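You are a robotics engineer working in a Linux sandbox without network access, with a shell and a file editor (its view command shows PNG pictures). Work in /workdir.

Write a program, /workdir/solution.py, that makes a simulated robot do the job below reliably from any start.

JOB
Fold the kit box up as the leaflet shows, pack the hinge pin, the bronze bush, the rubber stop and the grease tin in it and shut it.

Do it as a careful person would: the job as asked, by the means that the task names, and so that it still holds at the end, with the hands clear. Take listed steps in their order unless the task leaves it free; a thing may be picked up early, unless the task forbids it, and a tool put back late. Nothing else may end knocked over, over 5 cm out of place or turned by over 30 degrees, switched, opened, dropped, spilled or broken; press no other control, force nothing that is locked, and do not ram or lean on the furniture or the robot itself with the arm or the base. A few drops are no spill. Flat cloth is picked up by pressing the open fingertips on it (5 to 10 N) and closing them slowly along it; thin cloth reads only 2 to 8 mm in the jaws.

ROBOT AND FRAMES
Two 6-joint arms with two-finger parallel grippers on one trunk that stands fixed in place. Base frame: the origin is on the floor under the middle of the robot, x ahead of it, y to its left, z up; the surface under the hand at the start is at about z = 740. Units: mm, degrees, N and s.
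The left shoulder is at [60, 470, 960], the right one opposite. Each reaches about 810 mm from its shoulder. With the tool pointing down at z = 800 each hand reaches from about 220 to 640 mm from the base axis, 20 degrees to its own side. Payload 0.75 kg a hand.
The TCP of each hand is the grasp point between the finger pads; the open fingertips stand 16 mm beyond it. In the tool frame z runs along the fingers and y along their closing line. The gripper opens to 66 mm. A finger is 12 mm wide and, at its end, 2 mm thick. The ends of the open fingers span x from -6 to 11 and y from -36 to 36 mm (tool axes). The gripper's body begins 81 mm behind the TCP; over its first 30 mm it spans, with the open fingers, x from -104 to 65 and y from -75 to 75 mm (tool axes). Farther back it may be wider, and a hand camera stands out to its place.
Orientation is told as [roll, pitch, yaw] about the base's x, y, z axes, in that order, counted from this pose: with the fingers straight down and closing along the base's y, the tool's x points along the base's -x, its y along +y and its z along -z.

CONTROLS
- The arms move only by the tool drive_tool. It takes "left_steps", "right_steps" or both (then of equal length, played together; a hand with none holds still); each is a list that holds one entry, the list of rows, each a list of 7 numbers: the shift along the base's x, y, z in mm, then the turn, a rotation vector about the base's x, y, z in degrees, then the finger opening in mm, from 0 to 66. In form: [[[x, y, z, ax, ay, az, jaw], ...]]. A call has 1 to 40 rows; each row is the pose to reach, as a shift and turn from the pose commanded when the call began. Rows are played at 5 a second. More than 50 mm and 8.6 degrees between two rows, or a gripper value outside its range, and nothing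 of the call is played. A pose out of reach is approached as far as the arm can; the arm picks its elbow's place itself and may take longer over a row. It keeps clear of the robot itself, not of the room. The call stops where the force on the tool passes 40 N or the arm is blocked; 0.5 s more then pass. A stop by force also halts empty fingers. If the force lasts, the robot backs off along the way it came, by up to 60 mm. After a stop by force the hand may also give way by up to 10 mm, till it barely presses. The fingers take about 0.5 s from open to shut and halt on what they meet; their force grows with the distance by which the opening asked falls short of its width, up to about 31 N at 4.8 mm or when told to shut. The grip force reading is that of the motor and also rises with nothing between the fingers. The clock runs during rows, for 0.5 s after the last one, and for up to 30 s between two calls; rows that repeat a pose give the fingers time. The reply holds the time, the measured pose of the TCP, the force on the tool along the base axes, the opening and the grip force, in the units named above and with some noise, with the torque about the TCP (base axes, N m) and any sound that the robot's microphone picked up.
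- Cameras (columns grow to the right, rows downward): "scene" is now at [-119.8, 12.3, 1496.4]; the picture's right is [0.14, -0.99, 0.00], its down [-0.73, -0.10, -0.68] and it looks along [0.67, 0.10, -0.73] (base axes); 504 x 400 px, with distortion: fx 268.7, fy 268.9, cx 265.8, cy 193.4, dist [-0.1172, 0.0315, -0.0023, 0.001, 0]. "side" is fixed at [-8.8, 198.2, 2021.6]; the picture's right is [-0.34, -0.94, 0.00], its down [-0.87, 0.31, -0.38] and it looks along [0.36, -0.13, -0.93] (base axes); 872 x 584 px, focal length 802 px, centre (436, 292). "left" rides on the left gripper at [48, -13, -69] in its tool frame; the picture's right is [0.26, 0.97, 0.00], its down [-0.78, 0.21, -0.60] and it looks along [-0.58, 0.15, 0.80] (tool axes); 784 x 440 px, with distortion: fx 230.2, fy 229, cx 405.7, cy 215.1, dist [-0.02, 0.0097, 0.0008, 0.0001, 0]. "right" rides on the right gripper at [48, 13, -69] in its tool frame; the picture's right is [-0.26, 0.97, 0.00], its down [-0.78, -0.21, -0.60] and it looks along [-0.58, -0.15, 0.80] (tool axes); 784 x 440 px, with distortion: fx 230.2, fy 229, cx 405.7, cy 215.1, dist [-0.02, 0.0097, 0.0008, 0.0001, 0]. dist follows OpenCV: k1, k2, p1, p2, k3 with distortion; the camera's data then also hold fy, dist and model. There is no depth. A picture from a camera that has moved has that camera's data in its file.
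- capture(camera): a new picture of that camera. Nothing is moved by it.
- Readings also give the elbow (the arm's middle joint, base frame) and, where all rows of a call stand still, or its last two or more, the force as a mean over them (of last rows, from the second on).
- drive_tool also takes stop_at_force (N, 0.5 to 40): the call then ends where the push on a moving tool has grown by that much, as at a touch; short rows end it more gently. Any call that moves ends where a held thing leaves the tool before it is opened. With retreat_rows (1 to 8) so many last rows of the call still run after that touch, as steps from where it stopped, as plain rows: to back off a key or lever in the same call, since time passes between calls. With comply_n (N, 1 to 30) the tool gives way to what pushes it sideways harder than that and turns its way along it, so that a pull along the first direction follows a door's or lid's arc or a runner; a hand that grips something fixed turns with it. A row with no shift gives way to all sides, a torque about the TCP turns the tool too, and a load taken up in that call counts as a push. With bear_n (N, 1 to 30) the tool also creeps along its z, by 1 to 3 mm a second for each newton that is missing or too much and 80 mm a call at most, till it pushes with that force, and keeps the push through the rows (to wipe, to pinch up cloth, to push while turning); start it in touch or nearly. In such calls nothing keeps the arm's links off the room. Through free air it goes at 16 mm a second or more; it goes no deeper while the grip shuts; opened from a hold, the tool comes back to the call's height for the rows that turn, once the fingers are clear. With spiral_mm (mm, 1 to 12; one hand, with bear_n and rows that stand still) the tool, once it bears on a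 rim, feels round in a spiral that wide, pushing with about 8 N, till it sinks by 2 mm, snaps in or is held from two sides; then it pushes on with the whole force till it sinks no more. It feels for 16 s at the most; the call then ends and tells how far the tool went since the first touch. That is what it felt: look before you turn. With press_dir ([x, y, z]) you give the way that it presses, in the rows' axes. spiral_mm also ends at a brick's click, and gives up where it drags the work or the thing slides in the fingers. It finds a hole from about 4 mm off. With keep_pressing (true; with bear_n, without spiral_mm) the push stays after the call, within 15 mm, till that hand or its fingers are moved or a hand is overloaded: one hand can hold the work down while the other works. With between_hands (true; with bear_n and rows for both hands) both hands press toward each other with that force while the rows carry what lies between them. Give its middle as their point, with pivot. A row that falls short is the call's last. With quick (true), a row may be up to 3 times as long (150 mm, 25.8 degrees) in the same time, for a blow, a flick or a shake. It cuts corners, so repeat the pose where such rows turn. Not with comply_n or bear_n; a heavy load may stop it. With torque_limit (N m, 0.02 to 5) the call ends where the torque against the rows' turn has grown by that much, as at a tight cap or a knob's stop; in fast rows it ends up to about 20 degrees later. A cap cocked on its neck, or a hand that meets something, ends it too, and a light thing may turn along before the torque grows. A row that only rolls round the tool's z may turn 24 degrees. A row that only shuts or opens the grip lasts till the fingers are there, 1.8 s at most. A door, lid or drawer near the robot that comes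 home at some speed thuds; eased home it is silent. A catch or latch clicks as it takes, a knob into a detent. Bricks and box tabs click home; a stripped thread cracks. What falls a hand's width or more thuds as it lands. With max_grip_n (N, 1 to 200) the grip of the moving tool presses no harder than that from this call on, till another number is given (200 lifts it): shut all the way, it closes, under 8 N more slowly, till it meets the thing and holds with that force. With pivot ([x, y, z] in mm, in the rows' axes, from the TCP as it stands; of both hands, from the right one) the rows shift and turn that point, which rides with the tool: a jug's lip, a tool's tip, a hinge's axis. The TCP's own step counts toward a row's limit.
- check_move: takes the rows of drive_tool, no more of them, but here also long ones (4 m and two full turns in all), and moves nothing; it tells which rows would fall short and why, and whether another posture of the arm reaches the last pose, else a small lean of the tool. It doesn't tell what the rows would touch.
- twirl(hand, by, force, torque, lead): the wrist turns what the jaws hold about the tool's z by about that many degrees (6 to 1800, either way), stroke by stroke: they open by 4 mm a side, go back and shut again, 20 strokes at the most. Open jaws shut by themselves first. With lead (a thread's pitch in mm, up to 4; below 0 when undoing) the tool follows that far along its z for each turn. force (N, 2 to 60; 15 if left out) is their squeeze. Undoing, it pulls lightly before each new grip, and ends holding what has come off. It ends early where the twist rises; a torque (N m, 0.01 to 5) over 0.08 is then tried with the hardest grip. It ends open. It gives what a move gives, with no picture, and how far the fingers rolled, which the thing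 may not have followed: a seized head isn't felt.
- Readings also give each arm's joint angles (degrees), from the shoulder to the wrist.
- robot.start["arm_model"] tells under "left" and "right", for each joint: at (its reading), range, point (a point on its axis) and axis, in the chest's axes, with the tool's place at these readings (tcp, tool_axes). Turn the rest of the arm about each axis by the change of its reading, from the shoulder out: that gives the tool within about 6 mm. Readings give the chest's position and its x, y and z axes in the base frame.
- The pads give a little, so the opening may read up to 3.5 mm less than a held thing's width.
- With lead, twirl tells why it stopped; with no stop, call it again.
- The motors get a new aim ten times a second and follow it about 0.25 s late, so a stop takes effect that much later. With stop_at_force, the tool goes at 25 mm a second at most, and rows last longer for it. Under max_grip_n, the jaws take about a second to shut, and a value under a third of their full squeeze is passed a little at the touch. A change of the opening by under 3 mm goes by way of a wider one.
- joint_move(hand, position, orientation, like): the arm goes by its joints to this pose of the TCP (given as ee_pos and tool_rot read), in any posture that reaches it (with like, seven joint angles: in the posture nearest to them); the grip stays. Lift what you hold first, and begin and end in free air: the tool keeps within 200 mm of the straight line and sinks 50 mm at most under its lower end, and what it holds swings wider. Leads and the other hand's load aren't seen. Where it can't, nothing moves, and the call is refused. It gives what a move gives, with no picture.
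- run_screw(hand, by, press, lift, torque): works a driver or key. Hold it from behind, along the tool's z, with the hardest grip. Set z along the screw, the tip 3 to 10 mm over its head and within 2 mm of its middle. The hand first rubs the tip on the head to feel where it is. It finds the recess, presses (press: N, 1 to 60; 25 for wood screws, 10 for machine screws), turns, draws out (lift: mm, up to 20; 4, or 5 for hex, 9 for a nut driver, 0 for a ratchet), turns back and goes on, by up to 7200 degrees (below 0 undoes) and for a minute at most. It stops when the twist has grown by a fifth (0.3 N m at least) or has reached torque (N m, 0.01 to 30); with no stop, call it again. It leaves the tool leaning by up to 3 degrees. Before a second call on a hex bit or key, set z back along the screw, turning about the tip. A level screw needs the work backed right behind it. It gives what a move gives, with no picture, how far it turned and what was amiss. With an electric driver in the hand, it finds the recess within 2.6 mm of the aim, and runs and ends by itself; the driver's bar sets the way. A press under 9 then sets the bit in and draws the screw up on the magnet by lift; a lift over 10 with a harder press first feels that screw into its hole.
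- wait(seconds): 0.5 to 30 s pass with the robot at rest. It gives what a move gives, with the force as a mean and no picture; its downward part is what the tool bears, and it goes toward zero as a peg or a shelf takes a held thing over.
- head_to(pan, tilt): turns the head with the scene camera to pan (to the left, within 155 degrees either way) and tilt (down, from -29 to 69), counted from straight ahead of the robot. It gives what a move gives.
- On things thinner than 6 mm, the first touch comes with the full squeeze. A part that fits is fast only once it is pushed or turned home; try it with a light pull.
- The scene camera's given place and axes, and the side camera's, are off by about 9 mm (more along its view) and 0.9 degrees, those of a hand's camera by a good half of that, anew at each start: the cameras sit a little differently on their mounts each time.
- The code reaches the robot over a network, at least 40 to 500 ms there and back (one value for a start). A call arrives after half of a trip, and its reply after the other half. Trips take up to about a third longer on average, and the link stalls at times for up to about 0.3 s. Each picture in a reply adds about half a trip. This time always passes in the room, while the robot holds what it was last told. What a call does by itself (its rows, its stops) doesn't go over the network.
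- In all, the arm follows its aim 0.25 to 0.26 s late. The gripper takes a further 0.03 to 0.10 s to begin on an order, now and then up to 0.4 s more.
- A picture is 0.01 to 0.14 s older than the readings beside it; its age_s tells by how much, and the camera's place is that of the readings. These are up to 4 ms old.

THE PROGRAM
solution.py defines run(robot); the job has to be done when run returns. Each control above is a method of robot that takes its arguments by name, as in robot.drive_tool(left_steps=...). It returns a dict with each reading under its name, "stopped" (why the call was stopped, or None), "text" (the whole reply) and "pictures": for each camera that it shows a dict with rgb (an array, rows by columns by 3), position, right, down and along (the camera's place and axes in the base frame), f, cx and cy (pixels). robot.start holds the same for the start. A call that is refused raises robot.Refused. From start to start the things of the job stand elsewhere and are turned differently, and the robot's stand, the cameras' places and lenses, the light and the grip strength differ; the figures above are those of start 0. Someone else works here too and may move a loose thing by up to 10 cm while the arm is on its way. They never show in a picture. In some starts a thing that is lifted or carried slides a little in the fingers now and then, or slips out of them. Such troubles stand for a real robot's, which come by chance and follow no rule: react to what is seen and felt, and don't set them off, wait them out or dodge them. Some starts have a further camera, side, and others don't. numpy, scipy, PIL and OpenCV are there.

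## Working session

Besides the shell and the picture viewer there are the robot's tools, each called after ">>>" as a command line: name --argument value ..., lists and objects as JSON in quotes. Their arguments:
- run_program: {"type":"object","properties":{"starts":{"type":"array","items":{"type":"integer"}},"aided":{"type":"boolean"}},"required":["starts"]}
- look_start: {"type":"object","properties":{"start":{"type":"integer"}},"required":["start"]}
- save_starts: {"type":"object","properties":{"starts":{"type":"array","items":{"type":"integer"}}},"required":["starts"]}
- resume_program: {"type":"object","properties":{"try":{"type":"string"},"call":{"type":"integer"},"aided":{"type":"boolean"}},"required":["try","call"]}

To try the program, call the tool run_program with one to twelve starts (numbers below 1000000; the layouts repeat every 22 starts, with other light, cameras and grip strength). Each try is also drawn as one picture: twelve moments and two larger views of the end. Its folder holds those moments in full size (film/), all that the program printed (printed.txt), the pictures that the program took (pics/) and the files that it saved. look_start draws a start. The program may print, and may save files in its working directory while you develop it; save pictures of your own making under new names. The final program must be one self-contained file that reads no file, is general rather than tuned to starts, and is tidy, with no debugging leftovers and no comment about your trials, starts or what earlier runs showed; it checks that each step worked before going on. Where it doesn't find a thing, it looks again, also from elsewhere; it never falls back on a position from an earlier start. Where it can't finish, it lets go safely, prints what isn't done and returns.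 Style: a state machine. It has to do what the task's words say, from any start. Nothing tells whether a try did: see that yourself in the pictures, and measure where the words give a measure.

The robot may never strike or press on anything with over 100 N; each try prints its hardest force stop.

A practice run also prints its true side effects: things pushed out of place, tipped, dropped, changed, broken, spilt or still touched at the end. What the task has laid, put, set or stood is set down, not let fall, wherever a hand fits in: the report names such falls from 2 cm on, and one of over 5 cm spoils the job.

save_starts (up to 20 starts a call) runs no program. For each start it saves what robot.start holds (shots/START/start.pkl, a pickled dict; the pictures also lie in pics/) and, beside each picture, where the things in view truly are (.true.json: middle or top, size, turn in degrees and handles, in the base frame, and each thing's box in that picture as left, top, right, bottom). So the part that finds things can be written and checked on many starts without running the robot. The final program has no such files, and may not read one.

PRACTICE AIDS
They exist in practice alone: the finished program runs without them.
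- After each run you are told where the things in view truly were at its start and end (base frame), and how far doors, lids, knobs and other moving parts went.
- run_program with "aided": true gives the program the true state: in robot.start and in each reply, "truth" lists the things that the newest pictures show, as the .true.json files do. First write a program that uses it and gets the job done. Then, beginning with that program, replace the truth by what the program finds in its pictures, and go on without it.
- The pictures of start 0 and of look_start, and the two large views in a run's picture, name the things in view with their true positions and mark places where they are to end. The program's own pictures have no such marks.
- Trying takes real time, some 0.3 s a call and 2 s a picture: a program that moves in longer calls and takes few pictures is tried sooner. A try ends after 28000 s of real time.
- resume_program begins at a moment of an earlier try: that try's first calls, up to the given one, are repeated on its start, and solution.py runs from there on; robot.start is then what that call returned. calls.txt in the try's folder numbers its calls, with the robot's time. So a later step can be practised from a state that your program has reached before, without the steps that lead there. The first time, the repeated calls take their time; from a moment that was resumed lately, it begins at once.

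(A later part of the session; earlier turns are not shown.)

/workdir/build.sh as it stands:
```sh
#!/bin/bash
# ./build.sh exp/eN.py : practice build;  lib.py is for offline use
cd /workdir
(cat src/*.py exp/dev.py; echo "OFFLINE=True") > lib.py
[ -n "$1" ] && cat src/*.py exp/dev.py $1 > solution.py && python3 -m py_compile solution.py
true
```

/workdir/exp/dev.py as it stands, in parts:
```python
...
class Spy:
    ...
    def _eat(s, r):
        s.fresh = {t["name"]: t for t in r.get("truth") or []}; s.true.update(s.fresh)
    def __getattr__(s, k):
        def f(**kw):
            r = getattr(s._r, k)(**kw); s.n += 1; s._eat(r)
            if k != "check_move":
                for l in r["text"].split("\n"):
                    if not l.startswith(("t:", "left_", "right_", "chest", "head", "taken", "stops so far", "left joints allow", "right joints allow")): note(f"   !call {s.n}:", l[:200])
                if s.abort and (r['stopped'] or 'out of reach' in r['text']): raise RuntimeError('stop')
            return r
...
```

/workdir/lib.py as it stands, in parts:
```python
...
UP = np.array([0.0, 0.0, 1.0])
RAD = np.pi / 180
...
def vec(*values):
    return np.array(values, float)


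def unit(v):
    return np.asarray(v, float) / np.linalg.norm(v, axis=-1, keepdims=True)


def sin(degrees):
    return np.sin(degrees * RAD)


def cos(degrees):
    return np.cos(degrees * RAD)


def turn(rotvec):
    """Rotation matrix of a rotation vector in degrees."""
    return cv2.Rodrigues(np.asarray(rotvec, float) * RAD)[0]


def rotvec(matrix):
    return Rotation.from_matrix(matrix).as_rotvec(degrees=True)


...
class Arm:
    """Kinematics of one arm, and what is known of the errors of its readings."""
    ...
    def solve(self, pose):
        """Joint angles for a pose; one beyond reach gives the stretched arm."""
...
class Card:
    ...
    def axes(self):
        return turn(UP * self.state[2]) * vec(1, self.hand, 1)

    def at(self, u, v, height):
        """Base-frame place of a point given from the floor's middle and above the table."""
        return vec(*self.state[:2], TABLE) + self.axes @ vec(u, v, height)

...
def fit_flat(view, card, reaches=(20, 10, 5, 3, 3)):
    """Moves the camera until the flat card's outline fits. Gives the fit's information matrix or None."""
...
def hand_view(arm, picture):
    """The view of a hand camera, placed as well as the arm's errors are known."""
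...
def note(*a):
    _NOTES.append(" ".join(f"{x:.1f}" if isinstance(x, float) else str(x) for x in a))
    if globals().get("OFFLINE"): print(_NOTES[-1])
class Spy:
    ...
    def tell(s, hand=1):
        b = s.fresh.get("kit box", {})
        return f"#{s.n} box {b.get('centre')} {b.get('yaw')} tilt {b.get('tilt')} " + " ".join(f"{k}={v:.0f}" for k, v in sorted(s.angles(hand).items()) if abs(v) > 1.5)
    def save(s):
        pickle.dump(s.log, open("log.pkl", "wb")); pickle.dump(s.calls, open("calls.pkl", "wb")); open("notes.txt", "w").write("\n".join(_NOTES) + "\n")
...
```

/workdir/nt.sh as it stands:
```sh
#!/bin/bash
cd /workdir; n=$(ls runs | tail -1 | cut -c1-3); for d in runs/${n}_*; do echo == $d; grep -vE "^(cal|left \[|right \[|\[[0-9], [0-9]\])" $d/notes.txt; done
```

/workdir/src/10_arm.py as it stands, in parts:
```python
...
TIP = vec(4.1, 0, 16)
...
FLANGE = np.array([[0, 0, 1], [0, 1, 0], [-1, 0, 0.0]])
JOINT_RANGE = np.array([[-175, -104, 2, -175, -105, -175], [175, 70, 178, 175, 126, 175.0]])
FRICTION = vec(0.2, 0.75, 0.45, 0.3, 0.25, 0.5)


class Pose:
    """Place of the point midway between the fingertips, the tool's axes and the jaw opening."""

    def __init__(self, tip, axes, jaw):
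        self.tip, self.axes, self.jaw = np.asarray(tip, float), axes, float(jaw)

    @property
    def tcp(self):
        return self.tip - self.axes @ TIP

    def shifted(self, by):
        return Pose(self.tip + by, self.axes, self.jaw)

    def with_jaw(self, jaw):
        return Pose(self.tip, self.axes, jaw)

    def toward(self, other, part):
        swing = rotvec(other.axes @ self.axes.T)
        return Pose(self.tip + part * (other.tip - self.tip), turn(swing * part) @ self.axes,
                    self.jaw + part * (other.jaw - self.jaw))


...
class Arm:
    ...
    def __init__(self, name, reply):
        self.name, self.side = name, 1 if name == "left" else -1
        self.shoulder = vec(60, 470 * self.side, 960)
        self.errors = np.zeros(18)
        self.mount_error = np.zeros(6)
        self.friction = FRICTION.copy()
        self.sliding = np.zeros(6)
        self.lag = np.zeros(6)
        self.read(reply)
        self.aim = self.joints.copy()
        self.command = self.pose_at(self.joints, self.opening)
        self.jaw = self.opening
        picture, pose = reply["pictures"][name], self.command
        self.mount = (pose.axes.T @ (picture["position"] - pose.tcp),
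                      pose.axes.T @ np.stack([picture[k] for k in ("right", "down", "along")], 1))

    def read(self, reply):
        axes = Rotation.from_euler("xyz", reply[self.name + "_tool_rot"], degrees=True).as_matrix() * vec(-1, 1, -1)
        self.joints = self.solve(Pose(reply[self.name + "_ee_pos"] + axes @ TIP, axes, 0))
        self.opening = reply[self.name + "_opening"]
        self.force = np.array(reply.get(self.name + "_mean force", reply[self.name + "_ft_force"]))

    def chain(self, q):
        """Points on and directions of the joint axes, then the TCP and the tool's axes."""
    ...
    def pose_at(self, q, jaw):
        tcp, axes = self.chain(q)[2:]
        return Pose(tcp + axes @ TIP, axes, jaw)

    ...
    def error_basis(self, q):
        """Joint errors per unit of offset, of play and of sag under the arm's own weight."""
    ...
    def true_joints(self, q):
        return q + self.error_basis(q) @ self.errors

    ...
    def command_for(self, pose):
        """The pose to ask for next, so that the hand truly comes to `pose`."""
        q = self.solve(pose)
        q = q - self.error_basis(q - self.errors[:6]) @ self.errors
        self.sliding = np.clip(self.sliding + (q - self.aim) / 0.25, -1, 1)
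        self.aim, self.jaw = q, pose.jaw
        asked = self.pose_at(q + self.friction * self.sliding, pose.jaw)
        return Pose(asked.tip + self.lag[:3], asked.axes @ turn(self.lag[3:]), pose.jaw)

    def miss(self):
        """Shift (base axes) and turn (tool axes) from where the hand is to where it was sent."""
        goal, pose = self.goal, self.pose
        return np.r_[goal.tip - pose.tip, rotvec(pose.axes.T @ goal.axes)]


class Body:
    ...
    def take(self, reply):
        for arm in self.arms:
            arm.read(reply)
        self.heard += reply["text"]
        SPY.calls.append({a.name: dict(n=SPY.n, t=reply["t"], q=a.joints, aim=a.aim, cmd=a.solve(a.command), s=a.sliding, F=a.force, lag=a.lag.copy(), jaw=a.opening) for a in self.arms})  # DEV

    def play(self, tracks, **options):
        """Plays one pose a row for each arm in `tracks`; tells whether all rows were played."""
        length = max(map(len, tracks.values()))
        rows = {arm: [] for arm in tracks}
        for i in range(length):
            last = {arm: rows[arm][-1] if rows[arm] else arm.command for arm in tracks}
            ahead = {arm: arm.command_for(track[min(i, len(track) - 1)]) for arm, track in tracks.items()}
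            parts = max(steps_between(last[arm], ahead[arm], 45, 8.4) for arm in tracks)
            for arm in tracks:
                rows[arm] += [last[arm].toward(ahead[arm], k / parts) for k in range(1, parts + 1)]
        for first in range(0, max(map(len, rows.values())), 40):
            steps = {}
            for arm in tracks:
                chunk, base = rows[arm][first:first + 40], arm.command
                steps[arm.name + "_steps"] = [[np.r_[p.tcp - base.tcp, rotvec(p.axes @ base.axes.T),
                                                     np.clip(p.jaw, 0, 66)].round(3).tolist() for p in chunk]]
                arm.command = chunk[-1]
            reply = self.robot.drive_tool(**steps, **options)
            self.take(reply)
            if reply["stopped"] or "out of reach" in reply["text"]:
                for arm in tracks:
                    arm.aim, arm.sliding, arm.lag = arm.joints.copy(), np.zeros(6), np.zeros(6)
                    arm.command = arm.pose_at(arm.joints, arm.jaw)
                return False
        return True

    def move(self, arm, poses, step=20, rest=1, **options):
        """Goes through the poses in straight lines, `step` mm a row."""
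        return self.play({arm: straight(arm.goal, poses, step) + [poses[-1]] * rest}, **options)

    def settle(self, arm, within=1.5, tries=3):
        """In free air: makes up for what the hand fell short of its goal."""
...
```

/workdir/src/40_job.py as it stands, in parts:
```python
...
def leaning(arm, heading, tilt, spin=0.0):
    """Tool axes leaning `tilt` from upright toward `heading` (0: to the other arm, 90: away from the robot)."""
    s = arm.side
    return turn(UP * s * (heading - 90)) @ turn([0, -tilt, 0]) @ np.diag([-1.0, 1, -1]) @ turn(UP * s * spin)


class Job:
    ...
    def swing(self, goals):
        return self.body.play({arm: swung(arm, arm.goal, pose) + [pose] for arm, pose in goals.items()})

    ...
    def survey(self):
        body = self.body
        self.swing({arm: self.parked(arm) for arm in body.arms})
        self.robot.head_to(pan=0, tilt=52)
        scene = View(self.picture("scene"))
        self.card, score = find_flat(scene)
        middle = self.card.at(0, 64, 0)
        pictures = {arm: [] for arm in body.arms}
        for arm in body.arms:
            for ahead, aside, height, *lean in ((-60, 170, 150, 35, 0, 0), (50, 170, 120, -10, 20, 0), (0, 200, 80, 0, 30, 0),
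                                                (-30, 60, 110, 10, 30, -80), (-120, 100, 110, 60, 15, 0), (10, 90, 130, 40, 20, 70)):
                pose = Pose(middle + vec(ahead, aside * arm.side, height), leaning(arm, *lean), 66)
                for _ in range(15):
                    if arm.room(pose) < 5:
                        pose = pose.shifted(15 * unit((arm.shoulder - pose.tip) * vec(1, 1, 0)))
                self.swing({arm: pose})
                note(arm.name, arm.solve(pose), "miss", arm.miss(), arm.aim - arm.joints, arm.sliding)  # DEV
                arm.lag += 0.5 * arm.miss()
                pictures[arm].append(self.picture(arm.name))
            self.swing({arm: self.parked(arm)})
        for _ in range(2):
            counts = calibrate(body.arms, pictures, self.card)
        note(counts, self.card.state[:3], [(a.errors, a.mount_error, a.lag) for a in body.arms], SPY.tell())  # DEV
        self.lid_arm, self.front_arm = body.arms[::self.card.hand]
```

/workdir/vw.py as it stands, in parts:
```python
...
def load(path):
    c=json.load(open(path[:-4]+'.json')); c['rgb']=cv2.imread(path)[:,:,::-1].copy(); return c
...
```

```bash
cd /workdir && python3 - <<'E'
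import pickle,numpy as np
np.set_printoptions(suppress=True,precision=2,linewidth=200)
for s in range(0,22,2):
    st=pickle.load(open(f'shots/{s}/start.pkl','rb'))
    print(s,st['left_ee_pos'],st['left_tool_rot'],st['right_ee_pos'],st['right_tool_rot'],st['left_ft_force'])
print(st.keys())
E
grep -rh "mean" runs/00*/printed.txt runs/00*/notes.txt | head -5
```

```text
0 [331.8, 122.2, 1051.8] [1.1, 0.8, -0.2] [314.5, -161.4, 1057.5] [-1.0, 0.6, 0.3] [-0.3, 0.8, -0.3]
2 [333.9, 116.6, 1045.0] [0.9, 0.8, -0.2] [393.5, -261.8, 986.8] [-0.6, 1.1, 0.2] [-0.1, 0.2, -1.3]
4 [390.8, 145.0, 977.1] [1.0, 0.9, -0.3] [316.1, -158.9, 1050.9] [-0.8, 0.7, 0.3] [0.1, 1.0, 0.2]
6 [330.2, 123.8, 988.4] [1.0, 0.8, -0.2] [377.1, -178.2, 991.6] [-0.8, 0.9, 0.2] [0.0, 0.2, 0.4]
8 [330.9, 124.2, 1003.5] [1.0, 0.8, -0.2] [388.4, -151.0, 978.2] [-0.9, 0.9, 0.3] [-0.3, 0.3, -0.2]
10 [332.6, 117.5, 994.3] [1.0, 0.8, -0.3] [322.1, -144.5, 1023.4] [-1.0, 0.8, 0.2] [0.1, -0.1, -1.1]
12 [321.2, 148.0, 1024.8] [1.0, 0.8, -0.1] [375.0, -182.2, 997.6] [-0.8, 0.9, 0.3] [-0.2, 0.3, 0.1]
14 [337.6, 103.6, 997.2] [0.9, 0.8, -0.2] [377.8, -176.4, 969.3] [-0.9, 0.9, 0.2] [-1.3, 0.2, 0.1]
16 [434.3, 282.5, 974.6] [0.6, 1.1, -0.1] [326.7, -134.7, 1044.8] [-1.0, 0.7, 0.3] [-0.2, -0.2, 0.5]
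18 [342.8, 83.8, 1007.0] [1.0, 0.8, -0.3] [441.8, -327.9, 1031.1] [-0.5, 1.1, 0.1] [-0.7, 0.0, 0.7]
20 [336.4, 109.4, 1046.3] [1.0, 0.8, -0.2] [320.3, -149.3, 1023.8] [-1.0, 0.8, 0.2] [0.0, -0.2, -0.2]
dict_keys(['stopped', 'text', 't', 'left_ee_pos', 'left_tool_rot', 'left_ft_force', 'left_ft_torque', 'left_opening', 'left_finger_force', 'left_joint angles', 'left_elbow', 'right_ee_pos', 'right_tool_rot', 'right_ft_force', 'right_ft_torque', 'right_opening', 'right_finger_force', 'right_joint angles', 'right_elbow', 'chest position', 'chest axes', 'head pan, tilt', 'pictures', 'arm_model'])
left_mean force: [6.02, -2.55, 3.18]
right_mean force: [5.88, 2.79, 3.07]
head pan, tilt: [8.1, 47.3] ['stopped', 'text', 't', 'left_ee_pos', 'left_tool_rot', 'left_ft_force', 'left_mean force', 'left_ft_torque', 'left_opening', 'left_finger_force', 'left_joint angles', 'left_elbow', 'right_ee_pos', 'right_tool_rot', 'right_ft_force', 'right_mean force', 'right_ft_torque', 'right_opening', 'right_finger_force', 'right_joint angles', 'right_elbow', "left joints allow a turn about the tool's z of", "right joints allow a turn about the tool's z of", 'chest position', 'chest axes', 'head pan, tilt', 'truth', 'pictures'] []
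left_mean force: [-9.23, 10.3, 2.12]
right_mean force: [4.73, 2.35, 1.4]
```

```bash
cd /workdir && python3 - <<'E'
import re
s=open('src/10_arm.py').read()
s=s.replace('''FRICTION = vec(0.2, 0.75, 0.45, 0.3, 0.25, 0.5)
''','''FRICTION = vec(0.2, 0.75, 0.45, 0.3, 0.25, 0.5)
STIFFNESS = vec(43, 200, 227, 20, 37, 10.4) * 1000 * RAD
''')
s=s.replace('''    """Place of the point midway between the fingertips, the tool's axes and the jaw opening."""

    def __init__(self, tip, axes, jaw):
        self.tip, self.axes, self.jaw = np.asarray(tip, float), axes, float(jaw)
''','''    """Place of the point midway between the fingertips, the tool's axes, the jaw opening and the force to exert."""

    def __init__(self, tip, axes, jaw, push=(0, 0, 0)):
        self.tip, self.axes, self.jaw, self.push = np.asarray(tip, float), axes, float(jaw), np.asarray(push, float)
''')
s=s.replace("return Pose(self.tip + by, self.axes, self.jaw)","return Pose(self.tip + by, self.axes, self.jaw, self.push)")
s=s.replace('''        return Pose(self.tip, self.axes, jaw)
''','''        return Pose(self.tip, self.axes, jaw, self.push)

    def pushing(self, push=(0, 0, 0)):
        return Pose(self.tip, self.axes, self.jaw, push)
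''')
s=s.replace("self.jaw + part * (other.jaw - self.jaw))","self.jaw + part * (other.jaw - self.jaw), self.push + part * (other.push - self.push))")
s=s.replace('''        self.jaw = self.opening
        picture, pose = reply["pictures"][name], self.command
''','''        picture, pose = reply["pictures"][name], self.command
        self.command = Pose(pose.tcp + 3 * UP + DOWNWARD @ TIP, DOWNWARD, pose.jaw)
        self.goal = pose
''')
s=s.replace("JOINT_RANGE =","DOWNWARD = np.diag([-1.0, 1, -1])\nJOINT_RANGE =")
s=s.replace('''    @property
    def goal(self):
        """Where the hand was last sent."""
        return self.pose_at(self.true_joints(self.aim), self.jaw)

''','')
s=s.replace('''        q = q - self.error_basis(q - self.errors[:6]) @ self.errors
''','''        points, axes = self.chain(q)[:2]
        q = q - self.error_basis(q - self.errors[:6]) @ self.errors + np.cross(axes, pose.tip - points) @ pose.push / STIFFNESS
''')
s=s.replace("self.aim, self.jaw = q, pose.jaw","self.aim, self.goal = q, pose")
s=s.replace("arm.command = arm.pose_at(arm.joints, arm.jaw)","arm.command = arm.pose_at(arm.joints, arm.goal.jaw)\n                    arm.goal = arm.pose.with_jaw(arm.goal.jaw)")
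s=s.replace("F=a.force, lag","F=a.force, T=reply[a.name + '_ft_torque'], P=(a.command.tip, a.command.axes), lag")
open('src/10_arm.py','w').write(s)
s=open('src/40_job.py').read()
s=s.replace("np.diag([-1.0, 1, -1])","DOWNWARD")
s=s.replace("        self.lid_arm, self.front_arm","        for arm in body.arms:\n            arm.goal = arm.pose.with_jaw(66)\n        self.lid_arm, self.front_arm")
open('src/40_job.py','w').write(s)
E
cat > exp/e5.py <<'E'
def run(robot):
    j=Job(Spy(robot)); b=j.body
    try:
        j.survey(); c=j.card; H,W=j.lid_arm,j.front_arm
        def say(tag,a=None):
            a=a or W; p=a.pose; note(tag,(p.tip+p.axes[:,1]*p.jaw/2-c.at(0,0,0))@c.axes,'jaw',a.opening,'miss',a.miss(),'F',a.force,SPY.tell())
        def relocate():
            v=hand_view(W,j.picture(W.name)); e,A=v.eye,v.axes
            if fit_flat(v,c) is None: note('nofit'); return
            D=A@v.axes.T; t=W.pose.tip; t2=v.eye+D.T@(t-e); yaw=rotvec(D)[2]
            c.state[:2]=(t+turn(UP*yaw)@(c.at(0,0,0)-t2))[:2]; c.state[2]+=yaw; note('reloc',t2-t,yaw,c.state[:3])
        def F(u,h,ramp,jaw=66,v=-50,side=1,push=(0,0,0)):
            R=c.axes@turn([0,-ramp,0])@leaning(W,0,0); return Pose(c.at(u,v,h)-R@vec(0,side*jaw/2,0),R,jaw,push)
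        hold=Pose(c.at(45,60,6),leaning(H,15,42),30)
        j.swing({W:F(-148,70,10),H:hold.shifted(UP*40)}); b.move(H,[hold.shifted(UP*10)]); b.settle(H)
        b.move(H,[hold,hold.pushing(-4*UP),hold.pushing(-12*UP)],step=6); say('hold',H)
        relocate(); r=10
        b.move(W,[F(-146,8,r)]); b.settle(W,1); say('over')
        b.move(W,[F(-146,1,r,push=-2*UP)],step=4); say('down')
        t=unit(np.cross(W.goal.tip-W.shoulder,UP)); t*=np.sign(t[0])
        for f in(2,4): b.move(W,[F(-142,1,r,push=f*t-UP)]); say(f'push {f}')
        for h in(1,2,4,7,12,18,25): b.move(W,[F(-142+h*h/100,h,r,push=(4-h/10)*t)]); say(f'h {h}')
        j.picture(W.name)
        if SPY.true['kit box left side']['now']>8:
            for u,h in((-115,25),(-95,25),(-115,25),(-140,25),(-115,25),(-95,25),(-80,30),(-70,30),(-95,30),(-120,30),(-95,30),(-70,30),(-55,20),(-55,12),(-55,60),(-55,61),(-55,62)):
                b.move(W,[F(u,h,r)],step=8); say(f'fold {u} {h}')
        j.picture(W.name)
    except Exception: note(traceback.format_exc())
    finally: SPY.save()
E
./build.sh exp/e5.py
```

```text
(no output)
```

>>> run_program --starts '[13]' --aided true

```text
start 13: the program ran to its end; ended at 70 s after 52 calls; force stops 0; side effects: kit box is still touched; picture: runs/010_start13/film.png
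truly, at the start (base frame, mm): kit box middle [455.0, -109.0, 741.0], turned 5.0 degrees; hinge pin middle [421.0, -362.0, 750.0], turned 17.0 degrees; kit box inside top [455.0, -108.0, 743.0], turned 5.0 degrees; bronze bush middle [277.0, -309.0, 750.0], turned -140.0 degrees; rubber stop middle [362.0, 298.0, 750.0], turned -116.0 degrees; grease tin middle [318.0, 422.0, 750.0], turned -96.0 degrees; kit box left lid wing middle [331.0, 80.0, 741.0], turned to 0.0 degrees (shut 90.0, open 0.0); kit box lid middle [436.0, 87.0, 741.0], turned to 0.0 degrees (shut 90.0, open 0.0); kit box left back ear middle [330.0, -20.0, 741.0], turned to 0.0 degrees (shut 90.0, open 0.0); kit box lid flap middle [427.0, 178.0, 741.0], turned to 0.0 degrees (shut 90.0, open 0.0); kit box left front ear middle [349.0, -223.0, 741.0], turned to -0.0 degrees (shut 90.0, open 0.0); kit box back wall middle [445.0, -9.0, 741.0], turned to -0.0 degrees (shut 90.0, open 0.0); kit box left side middle [339.0, -121.0, 741.0], turned to 0.0 degrees (shut 90.0, open 0.0); kit box front wall middle [465.0, -210.0, 741.0], turned to -0.0 degrees (shut 90.0, open 0.0); kit box wall top middle [467.0, -238.0, 741.0], turned to -0.0 degrees (shut 90.0, open 0.0); kit box inner wall middle [470.0, -265.0, 741.0], turned to 0.0 degrees (shut 90.0, open 0.0)
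truly, at the end (base frame, mm): kit box middle [455.0, -107.0, 741.0], turned 6.0 degrees; hinge pin middle [421.0, -362.0, 750.0], turned 17.0 degrees; kit box inside top [455.0, -105.0, 743.0], turned 6.0 degrees; bronze bush middle [277.0, -309.0, 750.0], turned -140.0 degrees; rubber stop middle [362.0, 298.0, 750.0], turned -116.0 degrees; grease tin middle [318.0, 422.0, 750.0], turned -96.0 degrees; kit box back wall middle [443.0, -6.0, 741.0], turned to 0.1 degrees (shut 90.0, open 0.0); kit box left side middle [339.0, -120.0, 742.0], turned to 0.6 degrees (shut 90.0, open 0.0); kit box left front ear middle [351.0, -222.0, 742.0], turned to -0.0 degrees (shut 90.0, open 0.0); kit box right back ear middle [559.0, 6.0, 742.0], turned to 0.1 degrees (shut 90.0, open 0.0); kit box right side middle [570.0, -94.0, 742.0], turned to 0.1 degrees (shut 90.0, open 0.0); kit box front wall middle [466.0, -207.0, 742.0], turned to 0.1 degrees (shut 90.0, open 0.0); kit box lid middle [433.0, 89.0, 742.0], turned to -0.1 degrees (shut 90.0, open 0.0); kit box wall top middle [469.0, -235.0, 742.0], turned to -0.0 degrees (shut 90.0, open 0.0); kit box right lid wing middle [537.0, 104.0, 742.0], turned to 0.0 degrees (shut 90.0, open 0.0); kit box left back ear middle [328.0, -20.0, 742.0], turned to 0.1 degrees (shut 90.0, open 0.0)
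truly, parts that move: kit box left lid wing turns from 90 (shut) to 0 (open) degrees: 0 at the start, 0 to 0 on the way, 0 at the end; kit box lid turns from 90 (shut) to 0 (open) degrees: 0 at the start, -0.1 to 0 on the way, -0.1 at the end; kit box left back ear turns from 90 (shut) to 0 (open) degrees: 0 at the start, 0 to 0.1 on the way, 0.1 at the end; kit box lid flap turns from 90 (shut) to 0 (open) degrees: 0 at the start, 0 to 0 on the way, 0 at the end; kit box left front ear turns from 90 (shut) to 0 (open) degrees: -0 at the start, -0 to -0 on the way, -0 at the end; kit box back wall turns from 90 (shut) to 0 (open) degrees: -0 at the start, -0 to 0.1 on the way, 0.1 at the end; kit box left side turns from 90 (shut) to 0 (open) degrees: 0 at the start, 0 to 5.8 on the way, 0.6 at the end; kit box front wall turns from 90 (shut) to 0 (open) degrees: -0 at the start, -0 to 0.1 on the way, 0.1 at the end
```

```bash
cd /workdir && ./nt.sh
```

```text
== runs/010_start13
hold [57.5 62.7  6.5] jaw 30.0 miss [ 2.5 -0.4 -0.4 -0.2 -0.1 -1.1] F [  9.9 -10.4  12.8] #35 box [453.0, -108.0, 741.0] 5.0 tilt 0 
reloc [ 1.2 -2.8 -0.4] -0.4 [ 451.4 -107.9    5.7]
over [-146.4  -49.1    6.8] jaw 65.9 miss [ 0.5 -0.8  1.2  0.  -0.1 -0.1] F [-2.  -3.6  3.1] #40 box [453.0, -107.0, 741.0] 5.0 tilt 0 
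down [-147.   -48.6    1.7] jaw 65.9 miss [ 1.2 -1.2 -0.6  0.2 -0.  -0.3] F [-2.7 -5.2  6.2] #41 box [453.0, -107.0, 741.0] 5.0 tilt 0 
push 2 [-140.   -50.7    1.6] jaw 65.9 miss [-2.   0.1 -0.5  0.2 -0.1  0.6] F [-8.6 -4.8  4.9] #42 box [453.0, -107.0, 741.0] 5.0 tilt 0 
push 4 [-139.3  -51.     1.9] jaw 65.9 miss [-2.8  0.3 -0.8  0.1 -0.2  0.6] F [-6.9  2.7  6.5] #43 box [453.0, -107.0, 741.0] 5.0 tilt 0 
h 1 [-137.8  -53.8    2.4] jaw 65.9 miss [-4.5  3.2 -1.2  0.3 -0.7  0.4] F [-9.7 -3.9 -0.1] #44 box [454.0, -107.0, 741.0] 6.0 tilt 0 
h 2 [-137.3  -54.     2.5] jaw 65.9 miss [-4.9  3.3 -0.3  0.2 -0.7  0.5] F [-2.7  4.5 -2.2] #45 box [455.0, -107.0, 741.0] 6.0 tilt 0 
h 4 [-137.1  -54.3    5.1] jaw 65.9 miss [-5.1  3.6 -1.   0.2 -0.8  0.4] F [-0.4  4.  -7. ] #46 box [455.0, -107.0, 741.0] 6.0 tilt 0 near side=4
h 7 [-137.2  -54.4    6.7] jaw 65.9 miss [-4.7  4.   0.5  0.4 -0.7 -0.1] F [-1.8  2.5 -8.5] #47 box [455.0, -107.0, 741.0] 6.0 tilt 0 near side=6
h 12 [-132.4  -52.5   15.9] jaw 65.9 miss [-8.3  1.8 -4.1 -0.4 -0.2 -0.2] F [-1.2  0.5 -4.9] #48 box [455.0, -107.0, 741.0] 6.0 tilt 0 
h 18 [-132.3  -51.8   21.3] jaw 65.9 miss [-6.5  1.4 -3.5 -0.3 -0.1 -0.4] F [-0.7 -0.3 -5.8] #49 box [455.0, -107.0, 741.0] 6.0 tilt 0 
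h 25 [-130.9  -49.4   27.6] jaw 65.9 miss [-4.7 -1.1 -2.7 -0.2  0.1 -0. ] F [-1.4  0.3 -6.3] #50 box [455.0, -107.0, 741.0] 6.0 tilt 0 
```

```bash
cd /workdir && cat > exp/k1.py <<'E'
import sys; sys.path.insert(0,'.')
from lib import *
from scipy.optimize import least_squares
np.set_printoptions(precision=2)
run=sys.argv[1]
st=pickle.load(open('shots/13/start.pkl','rb'))
calls=pickle.load(open(run+'/calls.pkl','rb'))
for name in('left','right'):
    a=Arm(name,st); T=[];G=[];Q=[];P=[];S=[]
    for c in calls:
        c=c[name]; p,ax,tcp,_=a.chain(c['q']); J=np.cross(ax,tcp-p)/1000
        T.append(J@c['F']+ax@c['T']); G.append(np.diag(a.error_basis(c['q'])[:,12:])); Q.append(c['q']); P.append(c['P']); S.append(c['s'])
    T,G,Q=map(np.array,(T,G,Q))
    def D(x): return np.array([a.solve(Pose(t+x[:3],A@turn(x[3:]),0)) for t,A in P])-Q
    def res(x,show=False):
        d=D(x); out=[]
        for j in range(6):
            A=np.c_[T[:,j],G[:,j]]; k=np.linalg.lstsq(A,d[:,j],rcond=None)[0]; out.append(A@k-d[:,j])
            if show: print(name,j+1,'kp',(-1/k[0]/RAD).round(1),'sagfrac',(k[1]/k[0]).round(2),'res deg',out[-1].std().round(2),'T range',T[:,j].min().round(2),T[:,j].max().round(2))
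        return np.r_[np.concatenate(out),x[3:]*3]
    x=least_squares(res,np.zeros(6)).x; print(x); res(x,True)
    if len(sys.argv)>2 and name==sys.argv[2]:
        for c,t,d,s in list(zip(calls,T,D(x),S))[8:]: print(c[name]['n'],' '.join(f'{x:6.2f}' for x in t),'|',' '.join(f'{x:6.2f}' for x in d),'|',s.round(1))
E
python3 exp/k1.py runs/010_start13 right
```

```text
[-0.02 -0.67  8.15  0.1   0.18  0.33]
left 1 kp -522.7 sagfrac 0.0 res deg 0.16 T range -1.29 1.08
left 2 kp 262.1 sagfrac 0.45 res deg 0.41 T range -12.98 1.33
left 3 kp 265.1 sagfrac 0.73 res deg 0.23 T range -9.62 4.05
left 4 kp 41.2 sagfrac 0.19 res deg 0.24 T range -0.35 1.63
left 5 kp 242.0 sagfrac -4.63 res deg 0.29 T range -3.1 2.69
left 6 kp -56.2 sagfrac 2.91 res deg 0.24 T range -0.15 0.37
[ 1.95  2.27  4.32 -0.04 -0.03 -0.08]
right 1 kp 78.7 sagfrac -0.0 res deg 0.25 T range -0.72 2.7
right 2 kp 152.4 sagfrac 0.12 res deg 0.41 T range -1.87 3.27
right 3 kp 258.2 sagfrac 1.4 res deg 0.22 T range -2.8 3.86
right 4 kp 101.6 sagfrac 1.08 res deg 0.29 T range -0.46 1.05
right 5 kp -514.9 sagfrac 5.16 res deg 0.2 T range -1.83 2.12
right 6 kp 104.0 sagfrac -12.62 res deg 0.29 T range -0.14 0.2
17  -0.45   0.55   3.03  -0.24   1.95   0.02 |   0.53   0.18  -1.62  -0.12   0.09  -0.12 | [ 1.   1.  -1.  -0.1 -1.  -1. ]
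19   0.54   0.25   2.92  -0.29   2.12   0.07 |  -0.06  -0.13  -1.79   0.41   0.35  -0.07 | [-1.  1. -1.  1. -1. -1.]
21  -0.55   0.76  -2.26   0.35  -1.53   0.03 |   0.00  -1.37  -0.48   0.56  -0.05  -0.16 | [-1. -1.  1.  1. -1. -1.]
23  -0.08   0.35   2.91  -0.46   1.65  -0.08 |   0.49   0.09  -1.90  -0.63   0.02   1.24 | [ 1.  1. -1. -1. -1.  1.]
25   0.07   0.24  -2.80  -0.11  -1.83   0.00 |   0.08  -1.22  -0.55   0.36   0.10  -0.26 | [ 1.  -1.   1.  -1.   0.9  1. ]
27   0.32   0.66   3.13  -0.03   1.80   0.04 |  -0.27   0.13  -1.95   0.02   0.57  -0.07 | [-1.  1. -1.  1.  1. -1.]
29   0.30   0.27  -2.15  -0.01  -1.73  -0.12 |  -0.20  -0.49  -0.60  -0.14  -0.05   0.52 | [-1. -1.  1. -1.  1.  1.]
30   0.13   0.34   2.16   0.29   1.29   0.15 |   0.51   0.18  -1.67  -0.15   0.43  -0.07 | [ 1.  1. -1. -1. -1. -1.]
31  -0.48   0.14   2.17   0.13   1.41   0.18 |   0.51   0.16  -1.61  -0.16   0.39  -0.07 | [ 1.  1. -1. -1. -1. -1.]
32  -0.37   0.32   2.24   0.16   1.35   0.17 |   0.51   0.14  -1.57  -0.16   0.37  -0.07 | [ 1.  1. -1. -1. -1. -1.]
33  -0.29  -0.30   1.67   0.12   1.19   0.14 |   0.50   0.11  -1.53  -0.17   0.36   0.04 | [ 1.  1. -1. -1. -1. -1.]
34  -0.44   0.03   1.91   0.09   1.26   0.14 |   0.46   0.08  -1.49  -0.17   0.36  -0.00 | [ 1.  1. -1. -1. -1. -1.]
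35  -0.68   0.13   1.94   0.04   1.24   0.16 |   0.45   0.05  -1.44  -0.17   0.34  -0.01 | [ 1.  1. -1. -1. -1. -1.]
37  -0.72  -1.62  -0.92  -0.31   0.04  -0.05 |   0.39  -0.10  -0.67  -0.06   0.24   0.42 | [ 1.   1.   0.9 -1.  -1.   1. ]
38  -0.56  -0.57   0.98  -0.16   0.85  -0.05 |   0.36  -0.25  -0.79   0.09  -0.16   0.34 | [ 1.   1.   0.9 -1.  -1.   1. ]
39  -0.07   0.58   2.85   0.06   1.43  -0.06 |   0.30  -0.27  -1.03   0.32  -0.11  -0.07 | [ 1.   1.   0.9 -1.  -1.   1. ]
40  -0.29  -0.43   1.13  -0.22   0.83  -0.14 |   0.21  -0.38  -1.14   0.41   0.35  -0.34 | [ 1.   1.   0.9 -1.  -1.   1. ]
41  -0.66  -1.39   1.17  -0.12   1.08   0.01 |   0.23   0.05  -0.86  -0.02   0.05  -0.02 | [ 1.  1.  1. -1. -1.  1.]
42   1.05  -0.32   2.80   0.62   1.54   0.16 |  -0.84  -0.18  -1.50  -0.61   0.40   0.18 | [-1.   1.  -1.  -1.   0.7 -1. ]
43   2.70  -1.87   0.03   1.05   0.51   0.15 |  -1.90  -0.19  -1.37  -1.01   0.55  -0.01 | [-1.   1.  -0.9 -1.   1.  -1. ]
44   1.58   1.74   3.86   0.85   1.58   0.18 |  -1.45  -0.64  -1.31  -0.92  -0.12   0.03 | [-0.8  0.5 -1.  -1.   0.9 -1. ]
45   1.91   0.76  -0.04   0.82  -0.25   0.20 |  -1.33  -1.17  -1.37  -0.64   0.13   0.00 | [-0.6 -0.1 -1.  -0.7  1.  -1. ]
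46   1.19   2.54   0.51   0.53  -0.35   0.09 |  -1.16  -1.75  -1.38  -0.29  -0.11  -0.17 | [-0.2 -1.  -1.  -0.   1.  -1. ]
47   1.25   3.27   1.42   0.44  -0.19   0.02 |  -0.77  -1.89  -1.50  -0.26   0.12  -0.21 | [ 0.3 -1.  -1.   1.   1.  -1. ]
48   0.42   2.05   1.20   0.29   0.07   0.10 |  -0.29  -1.32  -1.40   0.27   0.35  -0.47 | [ 1. -1. -1.  1.  1. -1.]
49   0.07   2.47   1.51   0.11   0.16   0.05 |  -0.13  -1.32  -1.56   0.26   0.34  -0.62 | [ 1. -1. -1.  1.  1. -1.]
50   0.42   2.67   1.64   0.28   0.14   0.10 |  -0.06  -1.39  -1.59   0.19   0.52  -0.37 | [ 1. -1. -1.  1.  1. -1.]
```

```bash
cd /workdir && python3 - <<'E'
s=open('exp/e5.py').read()
a=s.index("        for f in(2,4)"); b=s.index("        j.picture(W.name)\n        if SPY")
s=s[:a]+'''        e=c.axes[:,0]; d=unit(t+e)
        for f in(3,7): b.move(W,[F(-142,1,r,push=f*d-2*UP)]); say(f'push {f}')
        u0=((W.pose.tip+W.pose.axes[:,1]*33-c.at(0,0,0))@c.axes)[0]
        b.move(W,[F(u0+49.5*(1-cos(a)),1+49.5*sin(a),r,push=(7-a/10)*d+2*UP) for a in range(4,33,4)]); say('lifted')
'''+s[b:]
open('exp/e5.py','w').write(s)
E
sed -i 's/vec(43, 200, 227, 20, 37, 10.4)/vec(45, 250, 240, 40, 40, 20)/; s/pose.tcp + 3 \* UP/pose.tcp + 8 * UP/' src/10_arm.py
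./build.sh exp/e5.py
```

```text
(no output)
```

>>> run_program --starts '[13]' --aided true

```text
start 13: the program ran to its end; ended at 65 s after 46 calls; force stops 0; side effects: kit box is still touched; picture: runs/011_start13/film.png
truly, at the start (base frame, mm): kit box middle [455.0, -109.0, 741.0], turned 5.0 degrees; hinge pin middle [421.0, -362.0, 750.0], turned 17.0 degrees; kit box inside top [455.0, -108.0, 743.0], turned 5.0 degrees; bronze bush middle [277.0, -309.0, 750.0], turned -140.0 degrees; rubber stop middle [362.0, 298.0, 750.0], turned -116.0 degrees; grease tin middle [318.0, 422.0, 750.0], turned -96.0 degrees; kit box left lid wing middle [331.0, 80.0, 741.0], turned to 0.0 degrees (shut 90.0, open 0.0); kit box lid middle [436.0, 87.0, 741.0], turned to 0.0 degrees (shut 90.0, open 0.0); kit box left back ear middle [330.0, -20.0, 741.0], turned to 0.0 degrees (shut 90.0, open 0.0); kit box lid flap middle [427.0, 178.0, 741.0], turned to 0.0 degrees (shut 90.0, open 0.0); kit box left front ear middle [349.0, -223.0, 741.0], turned to -0.0 degrees (shut 90.0, open 0.0); kit box back wall middle [445.0, -9.0, 741.0], turned to -0.0 degrees (shut 90.0, open 0.0); kit box left side middle [339.0, -121.0, 741.0], turned to 0.0 degrees (shut 90.0, open 0.0); kit box front wall middle [465.0, -210.0, 741.0], turned to -0.0 degrees (shut 90.0, open 0.0); kit box wall top middle [467.0, -238.0, 741.0], turned to -0.0 degrees (shut 90.0, open 0.0); kit box inner wall middle [470.0, -265.0, 741.0], turned to 0.0 degrees (shut 90.0, open 0.0)
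truly, at the end (base frame, mm): kit box middle [464.0, -106.0, 741.0], turned 11.0 degrees; hinge pin middle [421.0, -362.0, 750.0], turned 17.0 degrees; kit box inside top [463.0, -104.0, 743.0], turned 11.0 degrees; bronze bush middle [277.0, -309.0, 750.0], turned -140.0 degrees; rubber stop middle [362.0, 298.0, 750.0], turned -116.0 degrees; grease tin middle [318.0, 422.0, 750.0], turned -96.0 degrees; kit box back wall middle [445.0, -6.0, 741.0], turned to 0.1 degrees (shut 90.0, open 0.0); kit box left side middle [350.0, -127.0, 742.0], turned to 0.0 degrees (shut 90.0, open 0.0); kit box left front ear middle [368.0, -228.0, 742.0], turned to -0.0 degrees (shut 90.0, open 0.0); kit box right back ear middle [559.0, 15.0, 742.0], turned to 0.8 degrees (shut 90.0, open 0.0); kit box right side middle [578.0, -84.0, 742.0], turned to 0.1 degrees (shut 90.0, open 0.0); kit box front wall middle [482.0, -205.0, 742.0], turned to -0.0 degrees (shut 90.0, open 0.0); kit box lid middle [428.0, 88.0, 742.0], turned to -0.1 degrees (shut 90.0, open 0.0); kit box wall top middle [487.0, -233.0, 742.0], turned to -0.0 degrees (shut 90.0, open 0.0); kit box right lid wing middle [531.0, 111.0, 742.0], turned to 0.0 degrees (shut 90.0, open 0.0); kit box left back ear middle [331.0, -28.0, 742.0], turned to 0.1 degrees (shut 90.0, open 0.0)
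truly, parts that move: kit box left lid wing turns from 90 (shut) to 0 (open) degrees: 0 at the start, 0 to 0 on the way, 0 at the end; kit box lid turns from 90 (shut) to 0 (open) degrees: 0 at the start, -0.1 to 0 on the way, -0.1 at the end; kit box left back ear turns from 90 (shut) to 0 (open) degrees: 0 at the start, 0 to 0.1 on the way, 0.1 at the end; kit box lid flap turns from 90 (shut) to 0 (open) degrees: 0 at the start, 0 to 0 on the way, 0 at the end; kit box left front ear turns from 90 (shut) to 0 (open) degrees: -0 at the start, -0 to -0 on the way, -0 at the end; kit box back wall turns from 90 (shut) to 0 (open) degrees: -0 at the start, -0 to 0.1 on the way, 0.1 at the end; kit box left side turns from 90 (shut) to 0 (open) degrees: 0 at the start, 0 to 0.1 on the way, 0 at the end; kit box front wall turns from 90 (shut) to 0 (open) degrees: -0 at the start, -0 to 0.2 on the way, -0 at the end
```

```bash
cd /workdir && ./nt.sh
```

```text
== runs/011_start13
hold [57.8 62.7  7. ] jaw 30.0 miss [ 2.1 -0.4 -0.9 -0.1 -0.  -0.8] F [ 10.5 -10.7  12.2] #35 box [453.0, -108.0, 741.0] 5.0 tilt 0 
reloc [ 1.2 -2.8 -0.6] -0.2 [ 451.7 -107.3    5.8]
over [-146.4  -49.6    6.9] jaw 65.9 miss [ 0.5 -0.3  1.1 -0.  -0.1 -0.2] F [2.8 0.4 1.6] #40 box [453.0, -107.0, 741.0] 5.0 tilt 0 
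down [-146.9  -49.2    1.9] jaw 65.9 miss [ 1.1 -0.5 -1.  -0.2  0.1 -0.4] F [1.  0.4 6.6] #41 box [453.0, -107.0, 741.0] 5.0 tilt 0 
push 3 [-142.3  -48.5    1.5] jaw 65.9 miss [ 0.5 -1.9 -0.4  0.1 -0.3  0.8] F [-12.6  -6.1   8.3] #42 box [453.0, -107.0, 741.0] 5.0 tilt 0 
push 7 [-133.4  -54.9    1.9] jaw 65.9 miss [-9.   4.3 -1.  -0.3 -0.1 -0.5] F [-9.9 -1.8  4. ] #43 box [458.0, -107.0, 741.0] 8.0 tilt 0 
lifted [-114.2  -53.8   32.2] jaw 65.9 miss [-12.    3.1  -5.6  -1.    0.4  -1. ] F [-0.7 -0.7 -5.7] #44 box [464.0, -106.0, 741.0] 11.0 tilt 0 
```

```bash
cd /workdir && cat > exp/e6.py <<'E'
def run(robot):
    j=Job(Spy(robot)); b=j.body
    try:
        j.survey(); c=j.card; H,W=j.lid_arm,j.front_arm
        def say(tag,a=None):
            a=a or W; p=a.pose; note(tag,*[(p.tip+s*p.axes[:,1]*p.jaw/2-c.at(0,0,0))@c.axes for s in(1,-1)],'jaw',a.opening,'F',a.force,SPY.tell())
        def relocate():
            v=hand_view(W,j.picture(W.name)); e,A=v.eye,v.axes
            if fit_flat(v,c) is None: note('nofit'); return
            D=A@v.axes.T; t=W.pose.tip; t2=v.eye+D.T@(t-e); yaw=rotvec(D)[2]
            c.state[:2]=(t+turn(UP*yaw)@(c.at(0,0,0)-t2))[:2]; c.state[2]+=yaw; note('reloc',t2-t,yaw,c.state[:3])
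        def F(u,h,ramp,jaw=66,v=-20,side=1,push=(0,0,0)):
            R=c.axes@turn([0,-ramp,0])@leaning(W,0,0); return Pose(c.at(u,v,h)-R@vec(0,side*jaw/2,0),R,jaw,push)
        j.swing({W:F(-146,70,2)}); relocate(); r=2.2
        b.move(W,[F(-146,8,r)]); b.settle(W,1); say('over')
        I=lambda r,jaw,f,u=-80:F(u,4,r,jaw,side=-1,push=-f*UP)
        b.move(W,[I(r,66,2),I(r,66,12)],step=4); say('down')
        b.move(W,[I(r,60,12,-81).with_jaw(52)],rest=4,max_grip_n=8); say('pinched')
        for a in(4,10,20,30,40):
            b.move(W,[I(-a,60-a/10,12,-81).with_jaw(52)]); say(f'rot {a}')
        j.picture(W.name)
        b.move(W,[I(-40,66,12,-81)],rest=2,max_grip_n=200); say('open')
        b.move(W,[W.goal.pushing().shifted(UP*30)],rest=2); say('up')
        b.move(W,[F(-155,60,20)],rest=2); say('off')
        if SPY.true['kit box left side']['now']>8:
            for u,h in((-155,5),(-135,5),(-115,25),(-95,25),(-115,25),(-140,25),(-115,25),(-95,25),(-80,30),(-70,30),(-95,30),(-120,30),(-95,30),(-70,30),(-55,20),(-55,12),(-55,60),(-55,61),(-55,62)):
                b.move(W,[F(u,h,10)],step=8); say(f'fold {u} {h}')
        j.picture(W.name)
    except Exception: note(traceback.format_exc())
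    finally: SPY.save()
E
./build.sh exp/e6.py
```

```text
(no output)
```

>>> run_program --starts '[13]' --aided true

```text
start 13: the program ran to its end; ended at 66 s after 46 calls; force stops 0; side effects: none; picture: runs/012_start13/film.png
truly, at the start (base frame, mm): kit box middle [455.0, -109.0, 741.0], turned 5.0 degrees; hinge pin middle [421.0, -362.0, 750.0], turned 17.0 degrees; kit box inside top [455.0, -108.0, 743.0], turned 5.0 degrees; bronze bush middle [277.0, -309.0, 750.0], turned -140.0 degrees; rubber stop middle [362.0, 298.0, 750.0], turned -116.0 degrees; grease tin middle [318.0, 422.0, 750.0], turned -96.0 degrees; kit box left lid wing middle [331.0, 80.0, 741.0], turned to 0.0 degrees (shut 90.0, open 0.0); kit box lid middle [436.0, 87.0, 741.0], turned to 0.0 degrees (shut 90.0, open 0.0); kit box left back ear middle [330.0, -20.0, 741.0], turned to 0.0 degrees (shut 90.0, open 0.0); kit box lid flap middle [427.0, 178.0, 741.0], turned to 0.0 degrees (shut 90.0, open 0.0); kit box left front ear middle [349.0, -223.0, 741.0], turned to -0.0 degrees (shut 90.0, open 0.0); kit box back wall middle [445.0, -9.0, 741.0], turned to -0.0 degrees (shut 90.0, open 0.0); kit box left side middle [339.0, -121.0, 741.0], turned to 0.0 degrees (shut 90.0, open 0.0); kit box front wall middle [465.0, -210.0, 741.0], turned to -0.0 degrees (shut 90.0, open 0.0); kit box wall top middle [467.0, -238.0, 741.0], turned to -0.0 degrees (shut 90.0, open 0.0); kit box inner wall middle [470.0, -265.0, 741.0], turned to 0.0 degrees (shut 90.0, open 0.0)
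truly, at the end (base frame, mm): kit box middle [457.0, -107.0, 741.0], turned 5.0 degrees; hinge pin middle [421.0, -362.0, 750.0], turned 17.0 degrees; kit box inside top [457.0, -105.0, 743.0], turned 5.0 degrees; bronze bush middle [277.0, -309.0, 750.0], turned -140.0 degrees; rubber stop middle [362.0, 298.0, 750.0], turned -116.0 degrees; grease tin middle [318.0, 422.0, 750.0], turned -96.0 degrees; kit box left side middle [342.0, -118.0, 742.0], turned to 2.1 degrees (shut 90.0, open 0.0); kit box left front ear middle [352.0, -220.0, 743.0], turned to 0.3 degrees (shut 90.0, open 0.0); kit box left back ear middle [332.0, -18.0, 743.0], turned to 0.6 degrees (shut 90.0, open 0.0); kit box front wall middle [467.0, -208.0, 742.0], turned to 0.4 degrees (shut 90.0, open 0.0); kit box wall top middle [470.0, -236.0, 742.0], turned to -0.0 degrees (shut 90.0, open 0.0); kit box back wall middle [448.0, -6.0, 742.0], turned to 0.1 degrees (shut 90.0, open 0.0); kit box inner wall middle [472.0, -263.0, 742.0], turned to -0.0 degrees (shut 90.0, open 0.0); kit box left lid wing middle [333.0, 82.0, 742.0], turned to 0.0 degrees (shut 90.0, open 0.0); kit box right side middle [573.0, -96.0, 742.0], turned to 0.0 degrees (shut 90.0, open 0.0); kit box lid middle [439.0, 89.0, 742.0], turned to -0.2 degrees (shut 90.0, open 0.0)
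truly, parts that move: kit box left lid wing turns from 90 (shut) to 0 (open) degrees: 0 at the start, 0 to 0 on the way, 0 at the end; kit box lid turns from 90 (shut) to 0 (open) degrees: 0 at the start, -0.2 to 0 on the way, -0.2 at the end; kit box left back ear turns from 90 (shut) to 0 (open) degrees: 0 at the start, 0 to 0.6 on the way, 0.6 at the end; kit box lid flap turns from 90 (shut) to 0 (open) degrees: 0 at the start, 0 to 0 on the way, 0 at the end; kit box left front ear turns from 90 (shut) to 0 (open) degrees: -0 at the start, -0 to 0.3 on the way, 0.3 at the end; kit box back wall turns from 90 (shut) to 0 (open) degrees: -0 at the start, -0 to 0.2 on the way, 0.1 at the end; kit box left side turns from 90 (shut) to 0 (open) degrees: 0 at the start, 0 to 15.3 on the way, 2.1 at the end; kit box front wall turns from 90 (shut) to 0 (open) degrees: -0 at the start, -0 to 0.4 on the way, 0.4 at the end
```

```bash
cd /workdir && ./nt.sh
```

```text
== runs/012_start13
reloc [-0.5 -0.9 -0.4] 0.1 [ 452.7 -108.6    6.1]
over [-146.3  -20.3    7.6] [-80.4 -20.6  10.2] jaw 65.9 F [-0.4 -1.1  3.2] #34 box [455.0, -109.0, 741.0] 5.0 tilt 0 
down [-146.5  -20.8    1.9] [-80.6 -21.    4.6] jaw 65.9 F [-0.3 -0.6 14.2] #35 box [455.0, -109.0, 741.0] 5.0 tilt 0 
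pinched [-139.9  -20.6    2.2] [-81.  -20.8   4.6] jaw 58.9 F [-4.3 -5.4 16.3] #36 box [454.0, -109.0, 741.0] 5.0 tilt 0 
rot 4 [-139.4  -20.7    9.1] [-81.4 -20.7   4.8] jaw 58.1 F [-4.6 -4.9 18.8] #37 box [454.0, -109.0, 741.0] 5.0 tilt 0 near side=8
rot 10 [-138.   -20.8   15. ] [-80.8 -20.9   4.7] jaw 58.1 F [-8.6 -6.9 18.7] #38 box [454.0, -109.0, 741.0] 5.0 tilt 0 near side=15
rot 20 [-129.1  -20.8   22.1] [-81.4 -20.8   5. ] jaw 50.7 F [-4.6 -4.1 16.2] #39 box [454.0, -109.0, 741.0] 5.0 tilt 0 near side=2
rot 30 [-124.5  -20.4   29.7] [-81.  -20.7   5.2] jaw 49.9 F [-9.9 -8.5 18.7] #40 box [454.0, -109.0, 741.0] 5.0 tilt 0 near side=2
rot 40 [-118.3  -20.    36.9] [-80.4 -20.4   5.7] jaw 49.1 F [-12.8 -11.7  21.9] #41 box [454.0, -109.0, 741.0] 5.0 tilt 0 near side=2
open [-126.1  -17.5   45.9] [-76.  -18.4   5.5] jaw 64.4 F [ 6.2  3.2 12.4] #43 box [458.0, -106.0, 741.0] 5.0 tilt 0 near side=2
up [-131.1  -18.6   73.6] [-81.2 -20.5  30.5] jaw 65.9 F [ 0.8  0.1 -5.2] #44 box [457.0, -107.0, 741.0] 5.0 tilt 0 near side=2
off [-150.6  -18.9   61.8] [-88.8 -18.8  84.7] jaw 65.9 F [ 5.3  6.4 -3.9] #45 box [457.0, -107.0, 741.0] 5.0 tilt 0 near side=2
```

```bash
cd /workdir && python3 - <<'E'
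s=open('exp/e6.py').read()
a=s.index("        j.swing({W:F(-146,70,2)})"); b=s.index("        if SPY.true['kit box left side']")
s=s[:a]+'''        now=lambda: SPY.true['kit box left side']['now']
        for grip,press in((5,12),(10,14),(18,22)):
            j.swing({W:F(-144,70,2)}); relocate(); r=2.2
            b.move(W,[F(-144,8,r)]); b.settle(W,1)
            I=lambda r,jaw,f,u=-78:F(u,4,r,jaw,side=-1,push=-f*UP)
            r-=now()*0.8
            b.move(W,[I(r,66,2),I(r,66,press)],step=4); say('down')
            b.move(W,[I(r,61,press,-79).with_jaw(52)],rest=4,max_grip_n=grip); say('pinched')
            for a in range(2,46,4):
                b.move(W,[I(-a,61-a/15,press,-79).with_jaw(52)],rest=0); say(f'rot {a} T {SPY.calls[-1][W.name]["T"]} g {SPY.last[W.name+"_finger_force"]}')
                if now()<a-3: break
            b.move(W,[W.goal.with_jaw(66)],rest=2,max_grip_n=200); say('open')
            b.move(W,[W.goal.pushing().shifted(UP*30)],rest=2); say('up')
            b.move(W,[F(-155,60,20)],rest=2); say('off')
            if now()>8: break
'''+s[b:]
open('exp/e6.py','w').write(s)
s=open('exp/dev.py').read()
s=s.replace("s.n += 1; s._eat(r)","s.n += 1; s._eat(r); s.last = r")
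open('exp/dev.py','w').write(s)
E
./build.sh exp/e6.py
```

```text
(no output)
```

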